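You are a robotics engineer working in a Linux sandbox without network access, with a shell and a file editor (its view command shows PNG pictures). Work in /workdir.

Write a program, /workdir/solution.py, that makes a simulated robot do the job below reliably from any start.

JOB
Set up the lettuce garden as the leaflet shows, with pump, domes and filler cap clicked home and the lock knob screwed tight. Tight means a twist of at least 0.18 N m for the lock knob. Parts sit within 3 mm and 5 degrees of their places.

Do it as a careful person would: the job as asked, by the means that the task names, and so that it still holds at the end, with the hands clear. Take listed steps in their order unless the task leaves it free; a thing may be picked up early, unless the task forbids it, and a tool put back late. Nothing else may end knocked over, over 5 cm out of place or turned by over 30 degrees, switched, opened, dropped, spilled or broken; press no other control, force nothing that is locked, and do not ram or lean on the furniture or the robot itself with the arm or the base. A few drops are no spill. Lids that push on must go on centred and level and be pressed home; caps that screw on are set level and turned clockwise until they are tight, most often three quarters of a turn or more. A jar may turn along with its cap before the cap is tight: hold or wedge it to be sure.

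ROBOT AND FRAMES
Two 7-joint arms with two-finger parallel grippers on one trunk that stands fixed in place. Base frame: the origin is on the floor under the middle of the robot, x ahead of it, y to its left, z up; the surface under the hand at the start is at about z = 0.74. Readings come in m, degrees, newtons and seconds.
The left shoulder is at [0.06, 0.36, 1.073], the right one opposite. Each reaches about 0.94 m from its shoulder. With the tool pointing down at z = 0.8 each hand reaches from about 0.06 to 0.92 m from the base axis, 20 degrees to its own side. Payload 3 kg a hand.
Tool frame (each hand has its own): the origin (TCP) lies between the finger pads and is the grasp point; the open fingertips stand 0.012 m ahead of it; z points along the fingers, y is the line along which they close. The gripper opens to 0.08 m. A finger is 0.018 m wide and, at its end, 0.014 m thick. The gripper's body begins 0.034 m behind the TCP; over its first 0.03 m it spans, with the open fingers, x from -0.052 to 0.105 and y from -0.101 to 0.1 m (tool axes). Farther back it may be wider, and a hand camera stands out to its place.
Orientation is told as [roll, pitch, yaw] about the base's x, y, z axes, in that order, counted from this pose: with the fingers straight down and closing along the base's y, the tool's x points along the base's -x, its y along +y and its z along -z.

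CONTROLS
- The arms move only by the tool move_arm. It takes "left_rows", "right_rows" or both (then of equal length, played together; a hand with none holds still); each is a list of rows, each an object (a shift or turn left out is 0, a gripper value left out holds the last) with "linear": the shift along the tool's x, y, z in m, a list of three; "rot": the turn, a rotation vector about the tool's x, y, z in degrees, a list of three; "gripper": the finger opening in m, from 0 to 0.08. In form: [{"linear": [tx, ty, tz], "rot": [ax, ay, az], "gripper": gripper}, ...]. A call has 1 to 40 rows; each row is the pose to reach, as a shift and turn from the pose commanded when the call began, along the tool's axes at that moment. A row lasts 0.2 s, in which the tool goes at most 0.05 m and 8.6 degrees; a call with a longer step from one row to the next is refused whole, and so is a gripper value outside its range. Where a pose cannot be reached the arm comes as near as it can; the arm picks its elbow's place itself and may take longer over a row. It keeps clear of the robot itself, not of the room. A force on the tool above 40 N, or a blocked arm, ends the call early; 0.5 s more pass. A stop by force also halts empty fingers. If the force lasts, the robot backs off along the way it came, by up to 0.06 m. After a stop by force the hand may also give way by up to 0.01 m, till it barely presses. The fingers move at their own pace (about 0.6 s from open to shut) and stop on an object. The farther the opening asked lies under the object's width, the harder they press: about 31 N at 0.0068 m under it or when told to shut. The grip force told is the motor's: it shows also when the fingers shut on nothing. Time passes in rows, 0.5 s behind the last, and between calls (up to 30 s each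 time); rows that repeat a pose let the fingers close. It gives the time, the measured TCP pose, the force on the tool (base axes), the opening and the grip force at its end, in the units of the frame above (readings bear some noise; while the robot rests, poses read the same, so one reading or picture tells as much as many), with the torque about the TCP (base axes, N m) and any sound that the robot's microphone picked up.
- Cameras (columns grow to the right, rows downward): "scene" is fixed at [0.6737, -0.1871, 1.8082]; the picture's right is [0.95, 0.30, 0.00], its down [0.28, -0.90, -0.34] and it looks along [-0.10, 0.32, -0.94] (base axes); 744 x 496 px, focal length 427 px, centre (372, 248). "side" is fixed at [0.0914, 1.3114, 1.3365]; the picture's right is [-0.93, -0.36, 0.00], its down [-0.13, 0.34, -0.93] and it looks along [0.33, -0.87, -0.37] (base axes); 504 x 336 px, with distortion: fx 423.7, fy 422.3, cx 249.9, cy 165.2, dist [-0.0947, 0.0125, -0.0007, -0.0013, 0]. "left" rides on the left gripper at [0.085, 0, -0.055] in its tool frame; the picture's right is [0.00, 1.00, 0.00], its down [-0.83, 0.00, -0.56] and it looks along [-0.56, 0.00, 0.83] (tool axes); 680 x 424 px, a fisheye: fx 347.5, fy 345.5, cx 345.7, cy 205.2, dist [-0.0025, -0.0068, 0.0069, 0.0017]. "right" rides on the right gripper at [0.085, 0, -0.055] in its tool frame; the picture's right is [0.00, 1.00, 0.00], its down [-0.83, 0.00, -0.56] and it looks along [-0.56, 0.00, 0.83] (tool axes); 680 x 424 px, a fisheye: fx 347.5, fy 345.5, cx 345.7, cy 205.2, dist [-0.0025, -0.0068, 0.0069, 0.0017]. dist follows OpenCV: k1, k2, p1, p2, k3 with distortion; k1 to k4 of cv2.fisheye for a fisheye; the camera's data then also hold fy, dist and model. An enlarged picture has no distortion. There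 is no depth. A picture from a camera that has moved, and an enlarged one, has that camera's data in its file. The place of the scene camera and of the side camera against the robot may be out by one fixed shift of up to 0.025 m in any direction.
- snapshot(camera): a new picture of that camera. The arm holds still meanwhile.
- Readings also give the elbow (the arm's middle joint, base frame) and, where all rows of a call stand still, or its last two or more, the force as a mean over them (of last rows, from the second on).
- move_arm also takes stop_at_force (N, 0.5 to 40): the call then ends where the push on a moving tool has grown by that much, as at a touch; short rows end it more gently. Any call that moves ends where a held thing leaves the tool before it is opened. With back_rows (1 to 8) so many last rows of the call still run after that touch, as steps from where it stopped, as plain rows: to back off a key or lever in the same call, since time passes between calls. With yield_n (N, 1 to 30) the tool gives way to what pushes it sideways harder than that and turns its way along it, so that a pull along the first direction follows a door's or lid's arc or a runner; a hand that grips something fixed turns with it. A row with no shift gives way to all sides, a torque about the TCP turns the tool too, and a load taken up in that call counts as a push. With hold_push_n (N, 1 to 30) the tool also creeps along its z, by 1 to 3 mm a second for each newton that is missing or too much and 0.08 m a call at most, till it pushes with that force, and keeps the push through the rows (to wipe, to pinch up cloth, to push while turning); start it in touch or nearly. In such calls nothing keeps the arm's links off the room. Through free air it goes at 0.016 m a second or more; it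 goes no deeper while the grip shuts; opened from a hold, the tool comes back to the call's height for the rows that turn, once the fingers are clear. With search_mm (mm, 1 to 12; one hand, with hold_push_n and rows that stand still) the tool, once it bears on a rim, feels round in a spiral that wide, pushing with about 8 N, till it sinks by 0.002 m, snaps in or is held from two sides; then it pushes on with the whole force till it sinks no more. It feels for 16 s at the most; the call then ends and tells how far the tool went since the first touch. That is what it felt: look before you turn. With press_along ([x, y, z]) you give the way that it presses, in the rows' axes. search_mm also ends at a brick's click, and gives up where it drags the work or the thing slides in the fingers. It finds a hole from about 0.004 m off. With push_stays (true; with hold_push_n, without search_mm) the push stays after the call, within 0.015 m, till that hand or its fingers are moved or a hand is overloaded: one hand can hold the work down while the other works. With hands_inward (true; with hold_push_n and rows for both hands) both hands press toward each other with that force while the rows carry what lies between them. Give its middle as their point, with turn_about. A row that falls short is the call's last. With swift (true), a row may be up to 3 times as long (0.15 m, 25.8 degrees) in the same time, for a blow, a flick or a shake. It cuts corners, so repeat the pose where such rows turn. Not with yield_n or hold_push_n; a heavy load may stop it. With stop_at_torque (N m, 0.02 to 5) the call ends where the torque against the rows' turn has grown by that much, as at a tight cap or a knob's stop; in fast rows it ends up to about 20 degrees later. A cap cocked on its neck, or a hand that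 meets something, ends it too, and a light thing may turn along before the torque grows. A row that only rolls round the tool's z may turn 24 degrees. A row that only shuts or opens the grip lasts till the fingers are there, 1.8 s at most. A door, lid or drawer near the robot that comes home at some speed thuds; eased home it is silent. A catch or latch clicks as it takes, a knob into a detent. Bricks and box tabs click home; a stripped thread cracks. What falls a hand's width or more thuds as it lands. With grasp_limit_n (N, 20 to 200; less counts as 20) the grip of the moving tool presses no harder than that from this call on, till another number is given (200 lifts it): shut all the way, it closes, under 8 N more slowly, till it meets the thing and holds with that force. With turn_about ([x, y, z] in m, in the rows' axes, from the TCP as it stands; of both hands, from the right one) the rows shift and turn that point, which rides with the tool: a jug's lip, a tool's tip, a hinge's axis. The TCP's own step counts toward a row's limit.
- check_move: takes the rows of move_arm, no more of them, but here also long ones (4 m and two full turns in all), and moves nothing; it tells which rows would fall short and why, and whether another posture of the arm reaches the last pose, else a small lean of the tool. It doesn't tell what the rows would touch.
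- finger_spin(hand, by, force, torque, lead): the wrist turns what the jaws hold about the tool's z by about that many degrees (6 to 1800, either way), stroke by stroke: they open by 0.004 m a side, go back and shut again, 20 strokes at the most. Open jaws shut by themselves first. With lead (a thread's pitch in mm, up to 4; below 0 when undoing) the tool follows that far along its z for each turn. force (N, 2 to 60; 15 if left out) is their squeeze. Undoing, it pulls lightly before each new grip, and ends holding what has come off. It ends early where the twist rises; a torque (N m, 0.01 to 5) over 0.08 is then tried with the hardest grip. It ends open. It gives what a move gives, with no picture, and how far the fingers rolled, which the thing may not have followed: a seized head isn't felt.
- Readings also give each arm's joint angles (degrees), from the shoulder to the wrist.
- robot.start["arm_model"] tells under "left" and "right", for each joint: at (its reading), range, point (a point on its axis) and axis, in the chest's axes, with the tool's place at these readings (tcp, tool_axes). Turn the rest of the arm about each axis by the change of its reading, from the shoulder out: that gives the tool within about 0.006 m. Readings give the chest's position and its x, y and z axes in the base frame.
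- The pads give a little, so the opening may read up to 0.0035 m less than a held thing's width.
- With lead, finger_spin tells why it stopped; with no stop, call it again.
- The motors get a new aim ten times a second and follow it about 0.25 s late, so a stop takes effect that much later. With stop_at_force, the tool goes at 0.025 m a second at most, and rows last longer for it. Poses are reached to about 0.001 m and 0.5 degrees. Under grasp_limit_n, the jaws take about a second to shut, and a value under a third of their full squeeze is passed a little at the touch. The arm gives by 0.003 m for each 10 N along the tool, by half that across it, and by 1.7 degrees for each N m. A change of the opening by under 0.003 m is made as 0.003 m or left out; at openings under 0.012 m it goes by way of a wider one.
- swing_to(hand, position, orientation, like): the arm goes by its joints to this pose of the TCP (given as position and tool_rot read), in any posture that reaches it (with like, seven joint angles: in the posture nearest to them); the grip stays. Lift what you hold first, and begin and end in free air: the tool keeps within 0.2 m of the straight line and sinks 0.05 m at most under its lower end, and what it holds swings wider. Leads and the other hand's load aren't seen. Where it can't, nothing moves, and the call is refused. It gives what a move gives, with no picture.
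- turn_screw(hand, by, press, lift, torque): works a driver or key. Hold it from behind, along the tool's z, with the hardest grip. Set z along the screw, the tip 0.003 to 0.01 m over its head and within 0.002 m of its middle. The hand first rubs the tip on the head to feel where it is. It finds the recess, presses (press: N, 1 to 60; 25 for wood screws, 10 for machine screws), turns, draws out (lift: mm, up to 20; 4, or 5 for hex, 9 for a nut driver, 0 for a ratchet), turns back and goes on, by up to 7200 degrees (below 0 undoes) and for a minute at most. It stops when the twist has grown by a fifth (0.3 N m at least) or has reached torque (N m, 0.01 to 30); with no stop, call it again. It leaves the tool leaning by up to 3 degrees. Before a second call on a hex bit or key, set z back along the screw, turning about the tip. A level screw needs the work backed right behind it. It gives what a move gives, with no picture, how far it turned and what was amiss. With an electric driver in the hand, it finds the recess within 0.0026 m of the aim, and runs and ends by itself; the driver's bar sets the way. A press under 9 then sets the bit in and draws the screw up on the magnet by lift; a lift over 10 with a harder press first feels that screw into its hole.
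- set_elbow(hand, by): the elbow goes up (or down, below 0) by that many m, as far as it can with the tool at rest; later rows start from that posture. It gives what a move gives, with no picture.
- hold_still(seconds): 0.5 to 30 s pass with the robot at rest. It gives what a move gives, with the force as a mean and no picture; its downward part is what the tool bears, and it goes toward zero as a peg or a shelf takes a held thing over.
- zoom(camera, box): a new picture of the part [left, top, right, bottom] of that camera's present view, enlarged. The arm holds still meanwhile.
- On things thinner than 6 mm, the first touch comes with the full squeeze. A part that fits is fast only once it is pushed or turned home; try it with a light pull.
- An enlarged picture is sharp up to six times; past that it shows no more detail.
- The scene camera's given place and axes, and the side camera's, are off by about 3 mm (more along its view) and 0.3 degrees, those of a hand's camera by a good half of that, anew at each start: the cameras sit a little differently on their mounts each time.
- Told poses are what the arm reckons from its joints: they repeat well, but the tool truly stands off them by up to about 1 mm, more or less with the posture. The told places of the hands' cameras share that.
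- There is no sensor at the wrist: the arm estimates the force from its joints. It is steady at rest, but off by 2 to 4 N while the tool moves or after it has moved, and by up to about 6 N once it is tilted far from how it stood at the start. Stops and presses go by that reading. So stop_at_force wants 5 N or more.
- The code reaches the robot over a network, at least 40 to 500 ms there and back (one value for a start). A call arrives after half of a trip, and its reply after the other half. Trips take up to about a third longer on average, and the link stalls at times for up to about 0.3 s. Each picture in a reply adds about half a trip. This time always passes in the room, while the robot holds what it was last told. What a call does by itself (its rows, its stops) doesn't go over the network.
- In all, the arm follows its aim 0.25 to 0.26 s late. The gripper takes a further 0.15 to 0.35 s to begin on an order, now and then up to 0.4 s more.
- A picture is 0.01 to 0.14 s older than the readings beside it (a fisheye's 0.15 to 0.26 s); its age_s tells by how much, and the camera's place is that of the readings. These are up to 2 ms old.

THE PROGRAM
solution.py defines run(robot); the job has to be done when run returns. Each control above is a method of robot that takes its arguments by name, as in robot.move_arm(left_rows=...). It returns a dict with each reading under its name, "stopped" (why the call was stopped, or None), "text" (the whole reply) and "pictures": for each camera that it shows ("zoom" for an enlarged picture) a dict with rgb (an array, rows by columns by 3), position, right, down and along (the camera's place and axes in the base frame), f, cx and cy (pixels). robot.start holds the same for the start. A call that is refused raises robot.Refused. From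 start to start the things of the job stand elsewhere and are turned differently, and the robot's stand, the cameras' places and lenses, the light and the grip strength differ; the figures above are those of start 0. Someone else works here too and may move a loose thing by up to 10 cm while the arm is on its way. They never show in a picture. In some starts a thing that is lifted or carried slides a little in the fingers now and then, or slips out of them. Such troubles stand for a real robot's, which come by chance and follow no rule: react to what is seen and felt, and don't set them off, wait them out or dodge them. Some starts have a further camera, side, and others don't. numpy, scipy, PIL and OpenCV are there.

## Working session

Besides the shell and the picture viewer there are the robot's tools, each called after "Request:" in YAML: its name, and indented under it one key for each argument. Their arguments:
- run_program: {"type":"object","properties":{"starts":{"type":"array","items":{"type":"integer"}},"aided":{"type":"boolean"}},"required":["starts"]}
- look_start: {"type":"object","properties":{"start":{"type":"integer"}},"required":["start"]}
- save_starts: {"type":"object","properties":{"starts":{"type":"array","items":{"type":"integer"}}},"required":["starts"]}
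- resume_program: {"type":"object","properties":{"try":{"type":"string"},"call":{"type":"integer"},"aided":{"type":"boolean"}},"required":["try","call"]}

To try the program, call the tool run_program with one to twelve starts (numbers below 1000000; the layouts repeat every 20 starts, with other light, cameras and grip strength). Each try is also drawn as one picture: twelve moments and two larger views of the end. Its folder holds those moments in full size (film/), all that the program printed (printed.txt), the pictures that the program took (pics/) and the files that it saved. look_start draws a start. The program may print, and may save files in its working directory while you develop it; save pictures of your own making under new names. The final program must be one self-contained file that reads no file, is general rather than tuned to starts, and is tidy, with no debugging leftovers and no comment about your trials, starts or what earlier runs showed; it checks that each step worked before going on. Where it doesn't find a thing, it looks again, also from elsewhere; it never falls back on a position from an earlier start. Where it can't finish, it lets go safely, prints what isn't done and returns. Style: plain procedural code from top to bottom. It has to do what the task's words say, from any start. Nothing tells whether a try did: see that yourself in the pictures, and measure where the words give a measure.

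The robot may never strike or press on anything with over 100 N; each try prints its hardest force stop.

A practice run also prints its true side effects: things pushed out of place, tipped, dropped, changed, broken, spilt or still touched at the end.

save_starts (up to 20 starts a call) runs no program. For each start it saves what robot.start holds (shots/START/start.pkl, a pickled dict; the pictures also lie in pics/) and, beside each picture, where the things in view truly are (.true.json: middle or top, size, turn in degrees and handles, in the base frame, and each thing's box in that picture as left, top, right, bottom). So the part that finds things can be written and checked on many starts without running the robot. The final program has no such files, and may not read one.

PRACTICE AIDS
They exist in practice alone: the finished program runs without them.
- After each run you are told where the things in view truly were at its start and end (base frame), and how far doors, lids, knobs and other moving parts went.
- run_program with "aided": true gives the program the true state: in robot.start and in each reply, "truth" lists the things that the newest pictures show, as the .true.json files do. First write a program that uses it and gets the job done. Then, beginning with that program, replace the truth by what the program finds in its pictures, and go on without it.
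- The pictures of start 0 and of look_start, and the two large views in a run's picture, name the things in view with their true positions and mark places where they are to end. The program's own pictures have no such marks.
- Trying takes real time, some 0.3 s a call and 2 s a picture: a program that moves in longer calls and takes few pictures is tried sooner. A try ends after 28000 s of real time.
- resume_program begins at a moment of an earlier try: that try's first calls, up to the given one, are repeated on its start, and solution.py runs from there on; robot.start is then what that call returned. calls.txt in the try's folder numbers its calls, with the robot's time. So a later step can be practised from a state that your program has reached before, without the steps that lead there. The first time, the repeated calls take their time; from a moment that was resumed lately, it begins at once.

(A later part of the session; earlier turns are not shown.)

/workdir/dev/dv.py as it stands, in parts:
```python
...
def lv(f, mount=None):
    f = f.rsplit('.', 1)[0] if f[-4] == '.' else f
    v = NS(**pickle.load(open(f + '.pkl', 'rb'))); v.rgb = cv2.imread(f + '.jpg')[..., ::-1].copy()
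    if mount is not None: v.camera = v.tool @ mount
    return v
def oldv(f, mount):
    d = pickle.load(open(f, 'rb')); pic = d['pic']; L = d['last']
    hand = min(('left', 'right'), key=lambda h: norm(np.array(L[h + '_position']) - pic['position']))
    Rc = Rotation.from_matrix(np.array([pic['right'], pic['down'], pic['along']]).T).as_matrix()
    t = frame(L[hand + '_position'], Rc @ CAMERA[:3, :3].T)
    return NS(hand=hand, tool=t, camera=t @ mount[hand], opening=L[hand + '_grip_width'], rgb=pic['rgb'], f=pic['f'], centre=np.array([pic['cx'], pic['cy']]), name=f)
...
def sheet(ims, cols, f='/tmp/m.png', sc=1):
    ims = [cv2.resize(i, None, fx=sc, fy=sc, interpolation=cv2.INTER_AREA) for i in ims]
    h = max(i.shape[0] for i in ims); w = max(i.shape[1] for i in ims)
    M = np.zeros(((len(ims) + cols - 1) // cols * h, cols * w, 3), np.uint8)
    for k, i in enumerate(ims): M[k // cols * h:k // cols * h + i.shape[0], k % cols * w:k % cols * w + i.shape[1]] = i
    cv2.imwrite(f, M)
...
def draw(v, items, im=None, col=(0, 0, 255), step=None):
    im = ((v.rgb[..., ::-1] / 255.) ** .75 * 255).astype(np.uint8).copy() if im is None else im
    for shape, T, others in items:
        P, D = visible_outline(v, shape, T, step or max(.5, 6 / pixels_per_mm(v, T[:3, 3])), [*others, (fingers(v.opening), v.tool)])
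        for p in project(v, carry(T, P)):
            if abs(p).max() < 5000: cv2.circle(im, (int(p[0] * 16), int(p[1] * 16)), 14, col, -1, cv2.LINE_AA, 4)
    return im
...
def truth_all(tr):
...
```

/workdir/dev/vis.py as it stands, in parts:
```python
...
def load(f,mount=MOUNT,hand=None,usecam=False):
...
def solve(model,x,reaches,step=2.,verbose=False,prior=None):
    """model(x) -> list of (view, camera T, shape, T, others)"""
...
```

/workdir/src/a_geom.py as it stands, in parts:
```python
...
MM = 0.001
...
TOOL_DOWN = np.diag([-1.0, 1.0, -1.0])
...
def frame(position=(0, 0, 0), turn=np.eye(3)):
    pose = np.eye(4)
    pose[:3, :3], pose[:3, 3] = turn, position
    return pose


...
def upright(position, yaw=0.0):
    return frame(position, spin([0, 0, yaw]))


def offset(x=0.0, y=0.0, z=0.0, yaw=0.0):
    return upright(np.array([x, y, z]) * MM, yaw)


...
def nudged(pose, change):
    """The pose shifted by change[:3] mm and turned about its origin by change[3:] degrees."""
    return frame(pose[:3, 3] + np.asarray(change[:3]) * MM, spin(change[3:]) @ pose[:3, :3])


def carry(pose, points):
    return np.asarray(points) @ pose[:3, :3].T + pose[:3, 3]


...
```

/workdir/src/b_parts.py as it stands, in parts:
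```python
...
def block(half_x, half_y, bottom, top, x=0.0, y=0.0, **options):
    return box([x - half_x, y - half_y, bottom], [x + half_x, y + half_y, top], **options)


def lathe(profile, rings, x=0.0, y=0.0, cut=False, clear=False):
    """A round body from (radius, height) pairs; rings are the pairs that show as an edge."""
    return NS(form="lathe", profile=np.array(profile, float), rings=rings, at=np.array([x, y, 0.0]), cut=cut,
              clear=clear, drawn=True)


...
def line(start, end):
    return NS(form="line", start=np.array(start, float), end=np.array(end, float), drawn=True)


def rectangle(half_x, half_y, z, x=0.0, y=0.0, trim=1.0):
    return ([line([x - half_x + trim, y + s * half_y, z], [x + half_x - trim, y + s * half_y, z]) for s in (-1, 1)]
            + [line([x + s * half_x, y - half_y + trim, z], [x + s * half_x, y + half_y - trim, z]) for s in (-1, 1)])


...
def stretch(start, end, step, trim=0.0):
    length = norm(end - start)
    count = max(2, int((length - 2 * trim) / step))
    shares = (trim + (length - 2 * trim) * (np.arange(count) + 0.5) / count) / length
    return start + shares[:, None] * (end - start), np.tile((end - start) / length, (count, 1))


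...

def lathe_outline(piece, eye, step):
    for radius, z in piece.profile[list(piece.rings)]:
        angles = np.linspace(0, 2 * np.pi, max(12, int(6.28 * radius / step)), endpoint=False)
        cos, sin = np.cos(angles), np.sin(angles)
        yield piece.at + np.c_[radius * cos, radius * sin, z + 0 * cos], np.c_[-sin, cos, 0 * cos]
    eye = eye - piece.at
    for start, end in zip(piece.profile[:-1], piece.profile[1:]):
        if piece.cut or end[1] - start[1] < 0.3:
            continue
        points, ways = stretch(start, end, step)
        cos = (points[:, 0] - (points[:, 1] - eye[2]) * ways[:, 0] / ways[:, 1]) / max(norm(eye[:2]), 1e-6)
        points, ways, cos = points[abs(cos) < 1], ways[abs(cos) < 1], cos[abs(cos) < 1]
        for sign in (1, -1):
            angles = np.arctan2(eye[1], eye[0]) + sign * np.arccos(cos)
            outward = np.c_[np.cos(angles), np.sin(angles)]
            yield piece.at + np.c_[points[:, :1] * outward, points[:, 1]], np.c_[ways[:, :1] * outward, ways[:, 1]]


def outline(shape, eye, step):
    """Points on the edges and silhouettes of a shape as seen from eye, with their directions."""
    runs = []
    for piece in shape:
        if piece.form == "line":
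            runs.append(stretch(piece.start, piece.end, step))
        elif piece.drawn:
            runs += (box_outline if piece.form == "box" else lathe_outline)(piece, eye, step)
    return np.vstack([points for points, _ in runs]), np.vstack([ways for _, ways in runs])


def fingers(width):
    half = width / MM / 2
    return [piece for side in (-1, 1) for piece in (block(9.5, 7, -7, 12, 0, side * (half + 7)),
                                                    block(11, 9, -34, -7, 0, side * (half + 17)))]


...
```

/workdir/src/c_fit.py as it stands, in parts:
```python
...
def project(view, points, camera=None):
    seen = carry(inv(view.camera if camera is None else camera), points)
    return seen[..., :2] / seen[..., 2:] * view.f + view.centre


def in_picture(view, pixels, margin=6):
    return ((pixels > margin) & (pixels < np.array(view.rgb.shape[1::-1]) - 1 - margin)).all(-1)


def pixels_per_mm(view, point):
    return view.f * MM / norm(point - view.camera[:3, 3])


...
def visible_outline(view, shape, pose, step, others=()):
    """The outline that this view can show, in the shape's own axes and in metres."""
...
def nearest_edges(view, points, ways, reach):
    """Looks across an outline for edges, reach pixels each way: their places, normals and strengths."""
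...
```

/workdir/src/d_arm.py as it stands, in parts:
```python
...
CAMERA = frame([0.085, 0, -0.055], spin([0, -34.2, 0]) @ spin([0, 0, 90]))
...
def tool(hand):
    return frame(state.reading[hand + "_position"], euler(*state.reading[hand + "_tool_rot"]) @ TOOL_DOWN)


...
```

View /tmp/m.png

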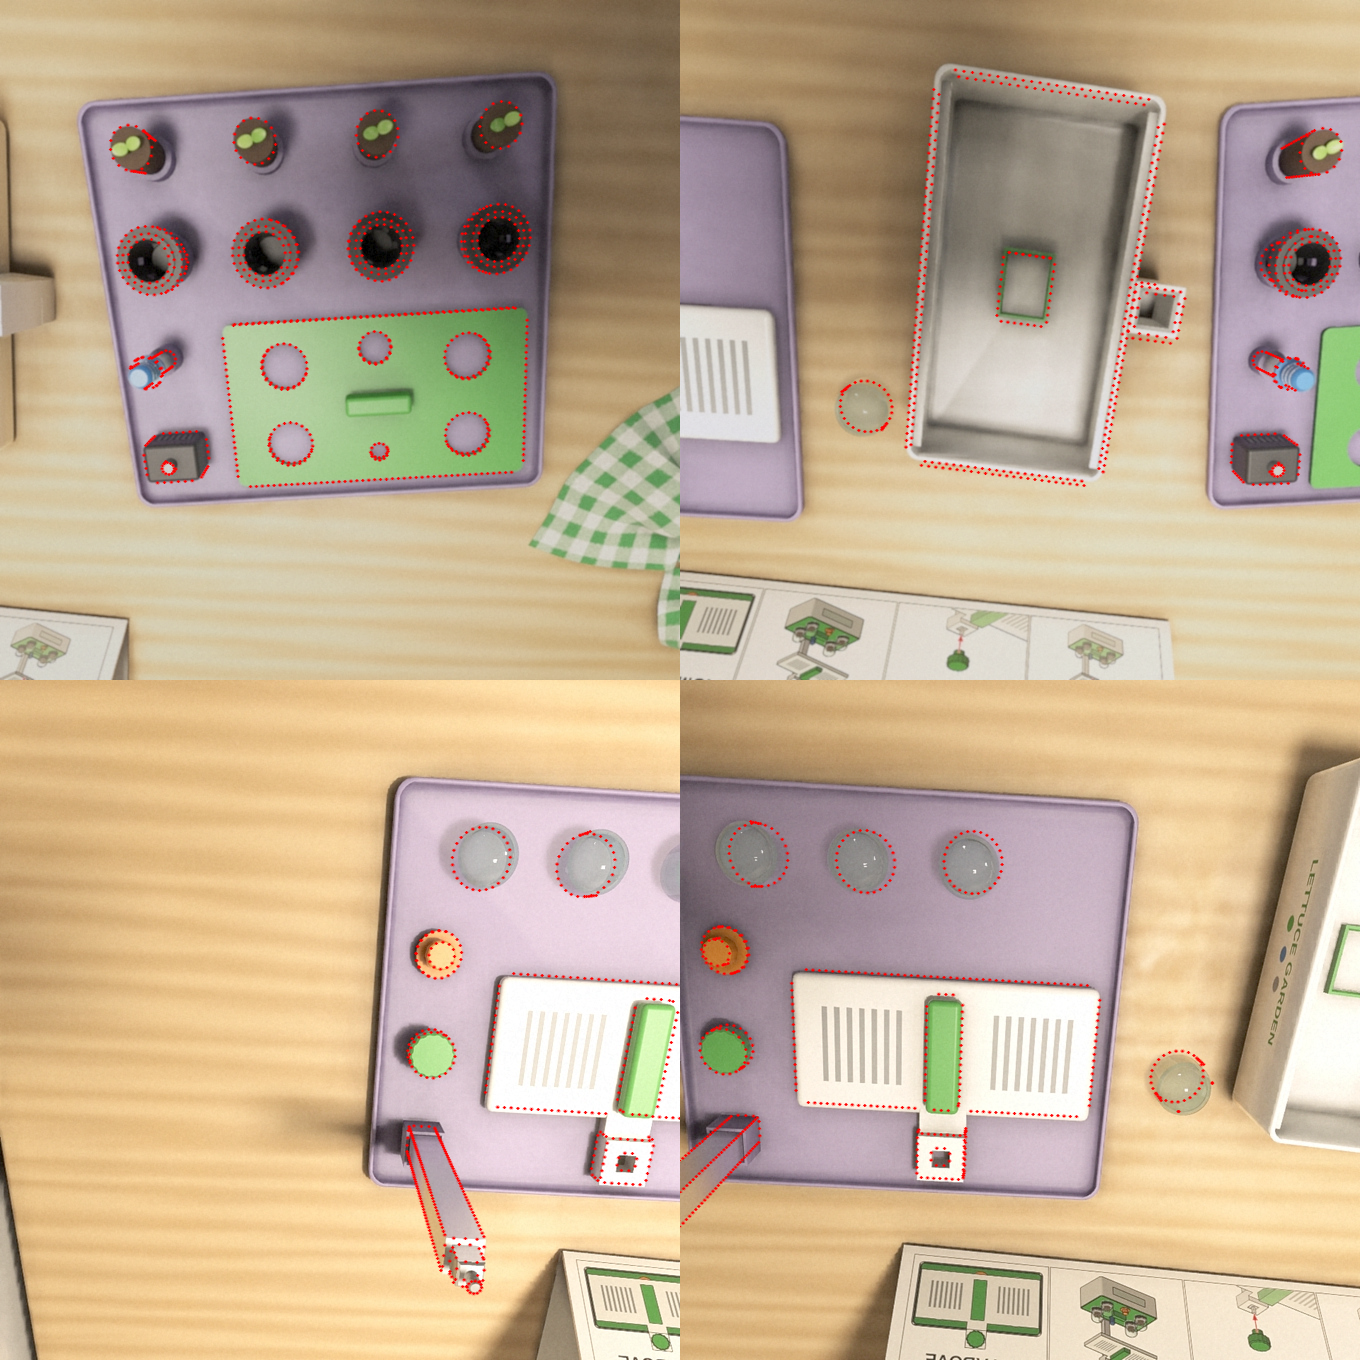

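```bash
cd /workdir; python3 - <<'E'
import re
s=open('src/b_parts.py').read()
a=s.index('def lathe_outline'); b=s.index('def outline(')
s=s[:a]+'''def lathe_outline(piece, eye, step):
    eye = eye - piece.at
    spans = np.diff(np.vstack([piece.profile[0] * [0, 1], piece.profile, piece.profile[-1] * [0, 1]]), axis=0)
    for index, (radius, z) in enumerate(piece.profile):
        angles = np.linspace(0, 2 * np.pi, max(12, int(6.28 * radius / step)), endpoint=False)
        cos, sin = np.cos(angles), np.sin(angles)
        below, above = ((eye[0] * cos + eye[1] * sin - radius) * rise > (eye[2] - z) * run
                        for run, rise in spans[index:index + 2])
        shown = ((below != above) & (not piece.cut)) | (index in piece.rings)
        yield (piece.at + np.c_[radius * cos, radius * sin, z + 0 * cos])[shown], np.c_[-sin, cos, 0 * cos][shown]
    for start, end in zip(piece.profile[:-1], piece.profile[1:]):
        if piece.cut or end[1] - start[1] < 0.1:
            continue
        points, ways = stretch(start, end, step)
        cos = (points[:, 0] - (points[:, 1] - eye[2]) * ways[:, 0] / ways[:, 1]) / max(norm(eye[:2]), 1e-6)
        points, ways, cos = points[abs(cos) < 1], ways[abs(cos) < 1], cos[abs(cos) < 1]
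        for sign in (1, -1):
            angles = np.arctan2(eye[1], eye[0]) + sign * np.arccos(cos)
            outward = np.c_[np.cos(angles), np.sin(angles)]
            yield piece.at + np.c_[points[:, :1] * outward, points[:, 1]], np.c_[ways[:, :1] * outward, ways[:, 1]]


'''+s[b:]
s=s.replace("count = max(2, int(","count = max(1, int(")
open('src/b_parts.py','w').write(s)
E
cat >> dev/dv.py <<'E'
def shapefit(groups, make, q, iters=(2.5,1.5,1.0,.6,.5,.5), qs=3., verbose=True):
    """groups: list of [views, pose, leeway, others]; make(q)->shape. Alternating ICP style."""
    from scipy.spatial import cKDTree
    q = np.array(q, float); n = len(q); q0 = q.copy()
    for reach in iters:
        rows = []; R = []; W = []; B = []
        for gi, g in enumerate(groups):
            for v in g[0]:
                T = g[1]; sc = pixels_per_mm(v, T[:3, 3]); st = max(.6, 5 / sc); eye = carry(inv(T), v.camera[:3, 3]) / MM
                P, D = visible_outline(v, make(q), T, st, [*(g[3] if len(g) > 3 else ()), (fingers(v.opening), v.tool)])
                ok = in_picture(v, project(v, carry(T, P))); P, D = P[ok], D[ok]
                if len(P) < 5: continue
                band = max(3, round(reach * sc)); e, nn, w = nearest_edges(v, carry(T, P), D @ T[:3, :3].T, band)
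                f = lambda P, T: ((project(v, carry(T, P)) - e) * nn).sum(1)
                r = f(P, T); J = np.zeros((len(P), n + 6 * len(groups)))
                for i in range(n):
                    dq = q.copy(); dq[i] += .02; P2, D2 = outline(make(dq), eye, st)
                    d, j = cKDTree(np.c_[P2, np.abs(D2)]).query(np.c_[P / MM, np.abs(D)])
                    J[:, i] = np.clip((f(P2[j] * MM, T) - r) / .02, -3 * sc, 3 * sc) * (d < .15)
                for i in range(6): J[:, n + 6 * gi + i] = (f(P, nudged(T, np.eye(6)[i] * .01)) - r) * 100
                k = 1 / max(1, sc / 4)
                rows.append(J * k); R.append(r * k); W.append(w); B.append(np.full(len(r), max(.8, band / 3.5) * k))
        J, r, w, b = np.vstack(rows), *map(np.concatenate, (R, W, B))
        L = np.diag(np.r_[np.ones(n) * qs, *[g[2] for g in groups]] ** -2.); dx = np.zeros(J.shape[1])
        for _ in range(8):
            k = w / (1 + ((r + J @ dx) / b) ** 2) ** 2; dx = -np.linalg.solve(J.T @ (J * k[:, None]) + L, J.T @ (k * r))
        q += dx[:n]
        for gi, g in enumerate(groups): g[1] = nudged(g[1], dx[n + 6 * gi:n + 6 * gi + 6])
    if verbose: print('q', q, '\nsd', np.sqrt(np.diag(inv(J.T @ (J * k[:, None]) + L)))[:n], 'qual', np.mean(w * (abs(r + J @ dx) < 1.5 * b)).round(2))
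    return q
E
cat > /tmp/h.py <<'E'
exec(open('/workdir/dev/dv.py').read())
m9=pickle.load(open('runs/009_start4/mounts.pkl','rb')); m10=pickle.load(open('runs/010_start4/mounts.pkl','rb'))
def dome(q):
    r,z0,h=q
    t=np.radians(np.arange(0,90,11.25))
    return [lathe([(r,0),*zip(r*np.cos(t),z0+(h-z0)*np.sin(t)),(0.1,h)],[0],clear=True)]
V=[oldv(f'runs/010_start4/tray_dome_{i}.pkl',m10) for i in range(3)]
G=[[V,upright([0.44,-0.274,0.744]),[3,3,1,.01,.01,.01]]]
for i in range(2):
    v=oldv(f'runs/009_start4/own_dome_{i}.pkl',m9); G.append([[v],v.tool@frame([0,0,0.028],TOOL_DOWN),[2,2,2,1,1,1]])
    w=oldv(f'runs/009_start4/show_dome_{i}.pkl',m9); G.append([[w],G[-1][1],[3,3,3,1,1,1],[(fingers(v.opening),v.tool)]])
q=shapefit(G,dome,[18.15,20,36],(4,3,2,1.5,1,.7,.5))
print(G[0][1][:3,3]*1000,[(inv(g[0][0].tool)@g[1])[:3,3]*1000 for g in G[1::2]])
sheet([draw(v,[(dome(q),g[1],())],step=1.5) for g in G[:4] for v in g[0]],3,sc=.75)
E
python3 /tmp/h.py
```

```text
q [18.2  23.79 35.51] 
sd [0.02 0.14 0.11] qual 0.47
[ 440.76 -273.49  744.63] [array([ 2.03,  0.12, 24.78]), array([-1.57,  0.17, 27.52])]
```

View /tmp/m.png

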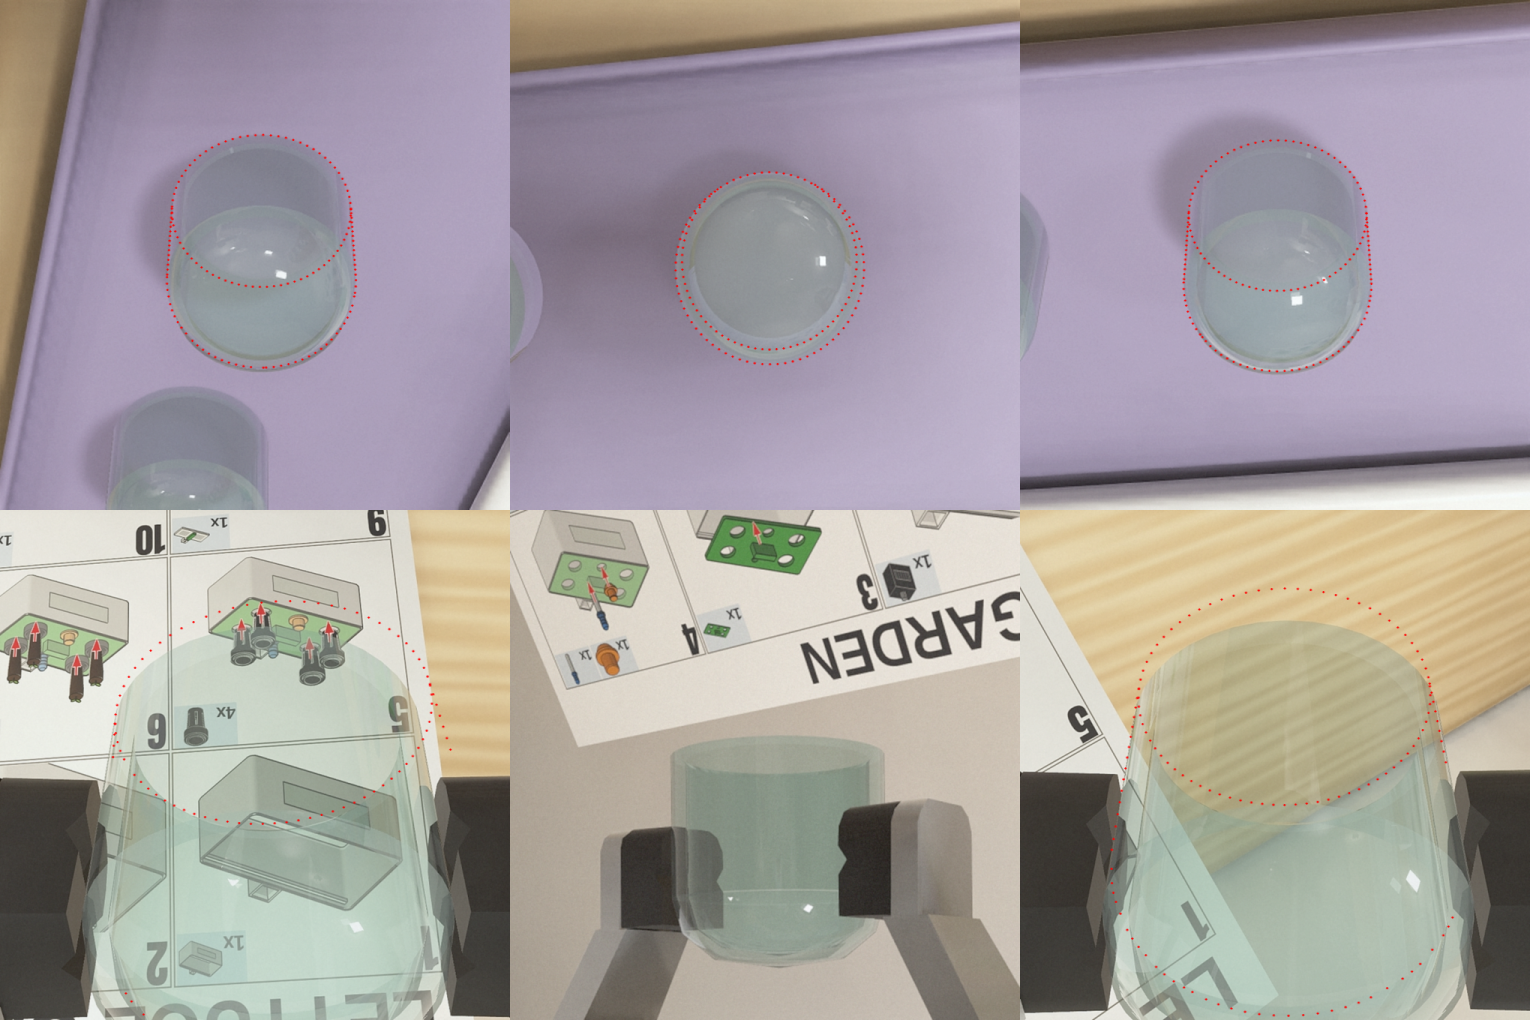

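```bash
cd /workdir; cat > /tmp/h.py <<'E'
exec(open('/workdir/dev/dv.py').read())
m9=pickle.load(open('runs/009_start4/mounts.pkl','rb')); m10=pickle.load(open('runs/010_start4/mounts.pkl','rb'))
def hood(q):
    px,py,pc,pz,hx,hy,hc,hz,bx,bz,ho,s0,s1,sp,sw,sy,sc,f1,f2=q
    s=[block(px,py,0,pz,0,pc,fillet=f1,trim=4),block(hx,hy,5,hz,0,hc,fillet=f2),block(bx,bx,0,bz),block(ho,ho,-2,25,cut=True,drawn=False),*rectangle(ho,ho,bz+.2),block(16,9,2,10,0,-25,drawn=False)]
    for k in range(7):
        for x in (s0+k*sp,-s1-k*sp):
            s+=[line([x+e*sw,sc-sy,pz+.2],[x+e*sw,sc+sy,pz+.2]) for e in(-1,1)]+[line([x-1,sc+e*sy,pz+.2],[x+1,sc+e*sy,pz+.2]) for e in(-1,1)]
    return s
q0=[99,44,-74.8,10,11,37,-72,27,16,20,6.25,32,32,8.2,1.8,25,-75,2,3]
G=[]
I={'left':CAMERA,'right':CAMERA}
for n in ('hood_top','hood_obl','hood_sock'):
    G.append([[oldv(f'runs/005_start0/{n}.pkl',I)],upright([0.663,-0.127,0.744],-91)@offset(-1.5,0),[3,3,2,.2,.2,1]])
for st in (0,6,9,13,14,15,19):
    tr=truth_all(pickle.load(open(f'runs/011_start{st}/truth.pkl','rb'))); T=[p for n,p in tr if n=='hood'][0]
    for k in (5,6,7,8):
        v=lv(f'runs/011_start{st}/v00{k}_survey')
        if in_picture(v,project(v,T[:3,3])): G.append([[v],T,[3,3,1,.2,.2,1]])
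for g in G: g[1]=fit(g[0],SHAPES['hood'],g[1],g[2],reaches=(5,4,3,2,1)).pose
q=shapefit(G,hood,q0,(2,1.5,1,.7,.5))
v=oldv('runs/010_start4/own_hood_0.pkl',m10)
T=v.tool@frame([0,0,0.028],TOOL_DOWN)@offset(yaw=-90)@offset(0,71.5)
r=fit([v],hood(q),T,[3,3,3,1,1,1]); print((inv(v.tool)@r.pose)[:3,3]*1000,r.quality)
sheet([draw(g[0][0],[(hood(q),g[1],())]) for g in G[:3]]+[draw(v,[(hood(q),r.pose,())])],2,sc=.9)
E
python3 /tmp/h.py
```

```text
q [100.09  44.98 -74.26  11.22  10.91  37.48 -71.28  26.59  16.17  18.86   6.05  30.31  33.27   8.12   1.78  24.98 -74.27   4.92   4.84] 
sd [0.05 0.03 0.06 0.16 0.04 0.07 0.08 0.31 0.02 0.17 0.04 0.03 0.03 0.01 0.01 0.03 0.06 0.13 0.36] qual 0.97
[-70.39   0.15  25.96] 0.94828093
```

View /tmp/m.png

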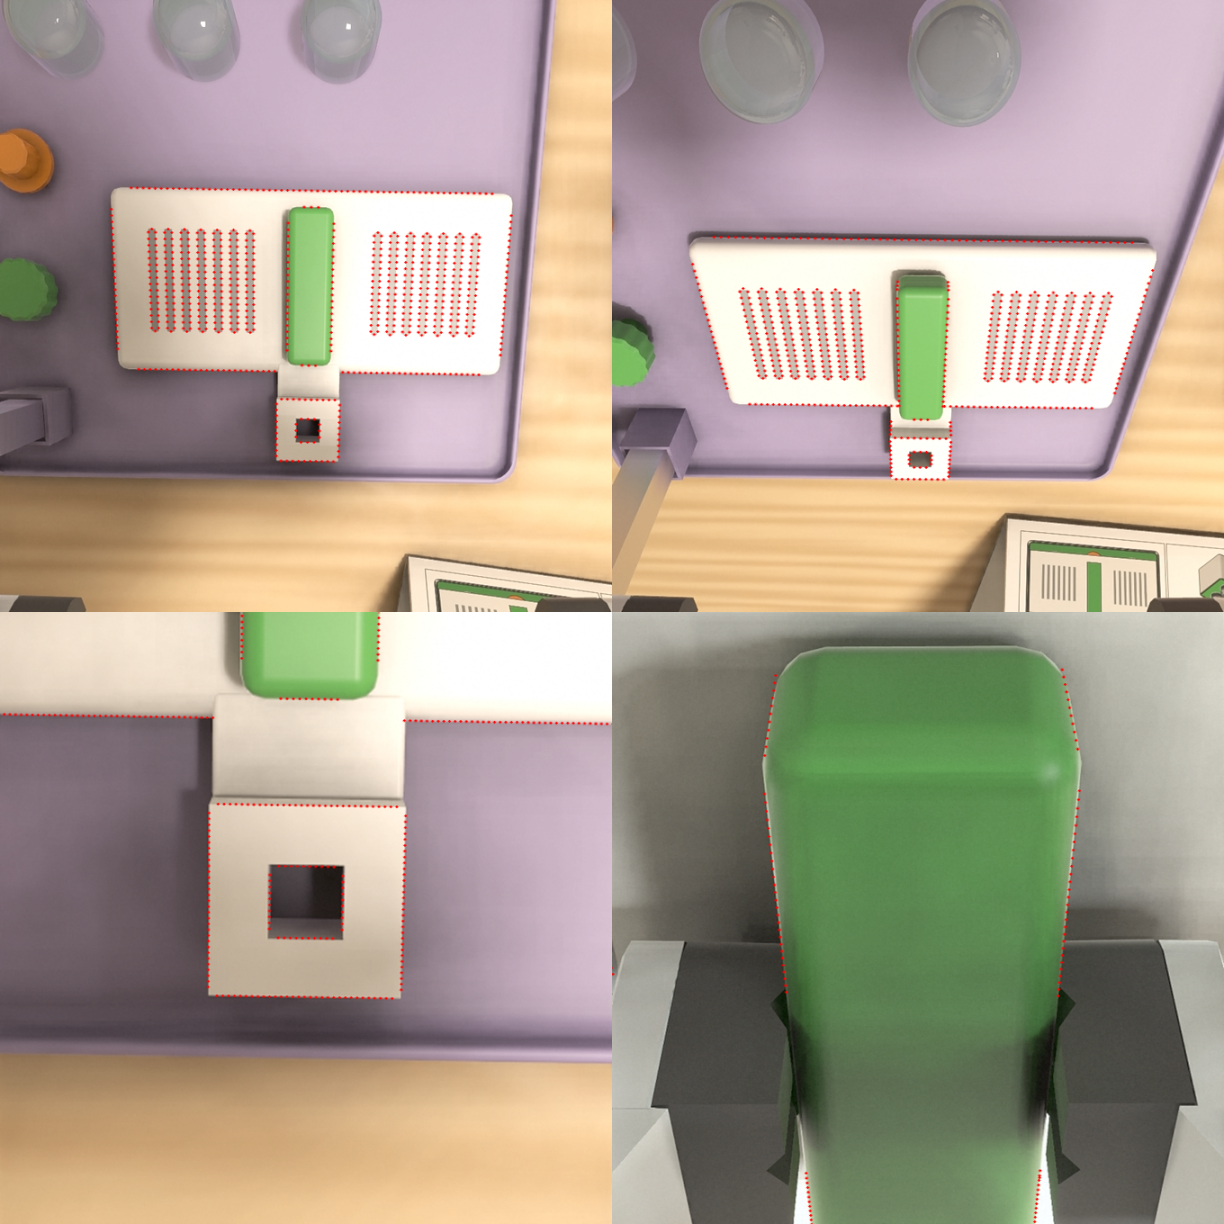

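```bash
cd /workdir; cat > /tmp/h.py <<'E'
exec(open('/workdir/dev/dv.py').read())
m9=pickle.load(open('runs/009_start4/mounts.pkl','rb'))
def base(q):
    ox,oy,f,ix,iy,iz,so,sc,sy,fx,fy,fz,gx,gy,fl,ly,lz,jx,jy=q
    return [block(ox,oy,0,85,fillet=f,trim=7),block(ix,iy,fl,95,cut=True,drawn=False),block(so,so,0,85,0,sy),block(9.3,9.3,25,95,0,sy,cut=True,drawn=False),
      *rectangle(sc,sc,85.1,0,sy),*rectangle(ix-.1,iy-.1,iz,trim=7),block(fx,fy,fl-1,fz),block(gx,gy,fl,20,cut=True,drawn=False),*rectangle(jx,jy,fl+.2),
      *[line([-94,s*ly,lz],[94,s*ly,lz]) for s in(-1,1)]]
q0=[105,60,1,102,57,84.5,14.1,11.2,74.2,21.5,16.5,13,18.6,13.6,4,52,79,18.4,13.4]
tr=truth_all(pickle.load(open('runs/009_start4/truth.pkl','rb'))); T=[p for n,p in tr if n=='base'][0]
V=[oldv(f'runs/009_start4/{n}_{i}.pkl',m9) for n in('base','sock','seat') for i in range(5)]
T=fit(V,SHAPES['base'],T,[2,2,1,.1,.1,1]).pose
G=[[V,T,[3,3,2,.1,.1,1]]]
q=shapefit(G,base,q0,(1,1,.7,.5,.4,.4)); print(G[0][1][:3,3]*1000)
sheet([draw(V[i],[(base(q),G[0][1],())]) for i in(0,1,5,6,10,11)],3,sc=.75)
E
python3 /tmp/h.py
```

```text
q [105.02  59.92   0.27 102.31  57.18  84.5   14.08  11.3   74.06  21.61  16.64  13.86  18.6   13.6    4.95  52.13  79.15  19.04  13.82] 
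sd [0.04 0.02 0.09 0.04 0.01 0.04 0.01 0.01 0.01 0.01 0.01 0.05 3.   3.   0.07 0.01 0.03 0.05 0.04] qual 0.67
[575.65  -5.57 739.46]
```

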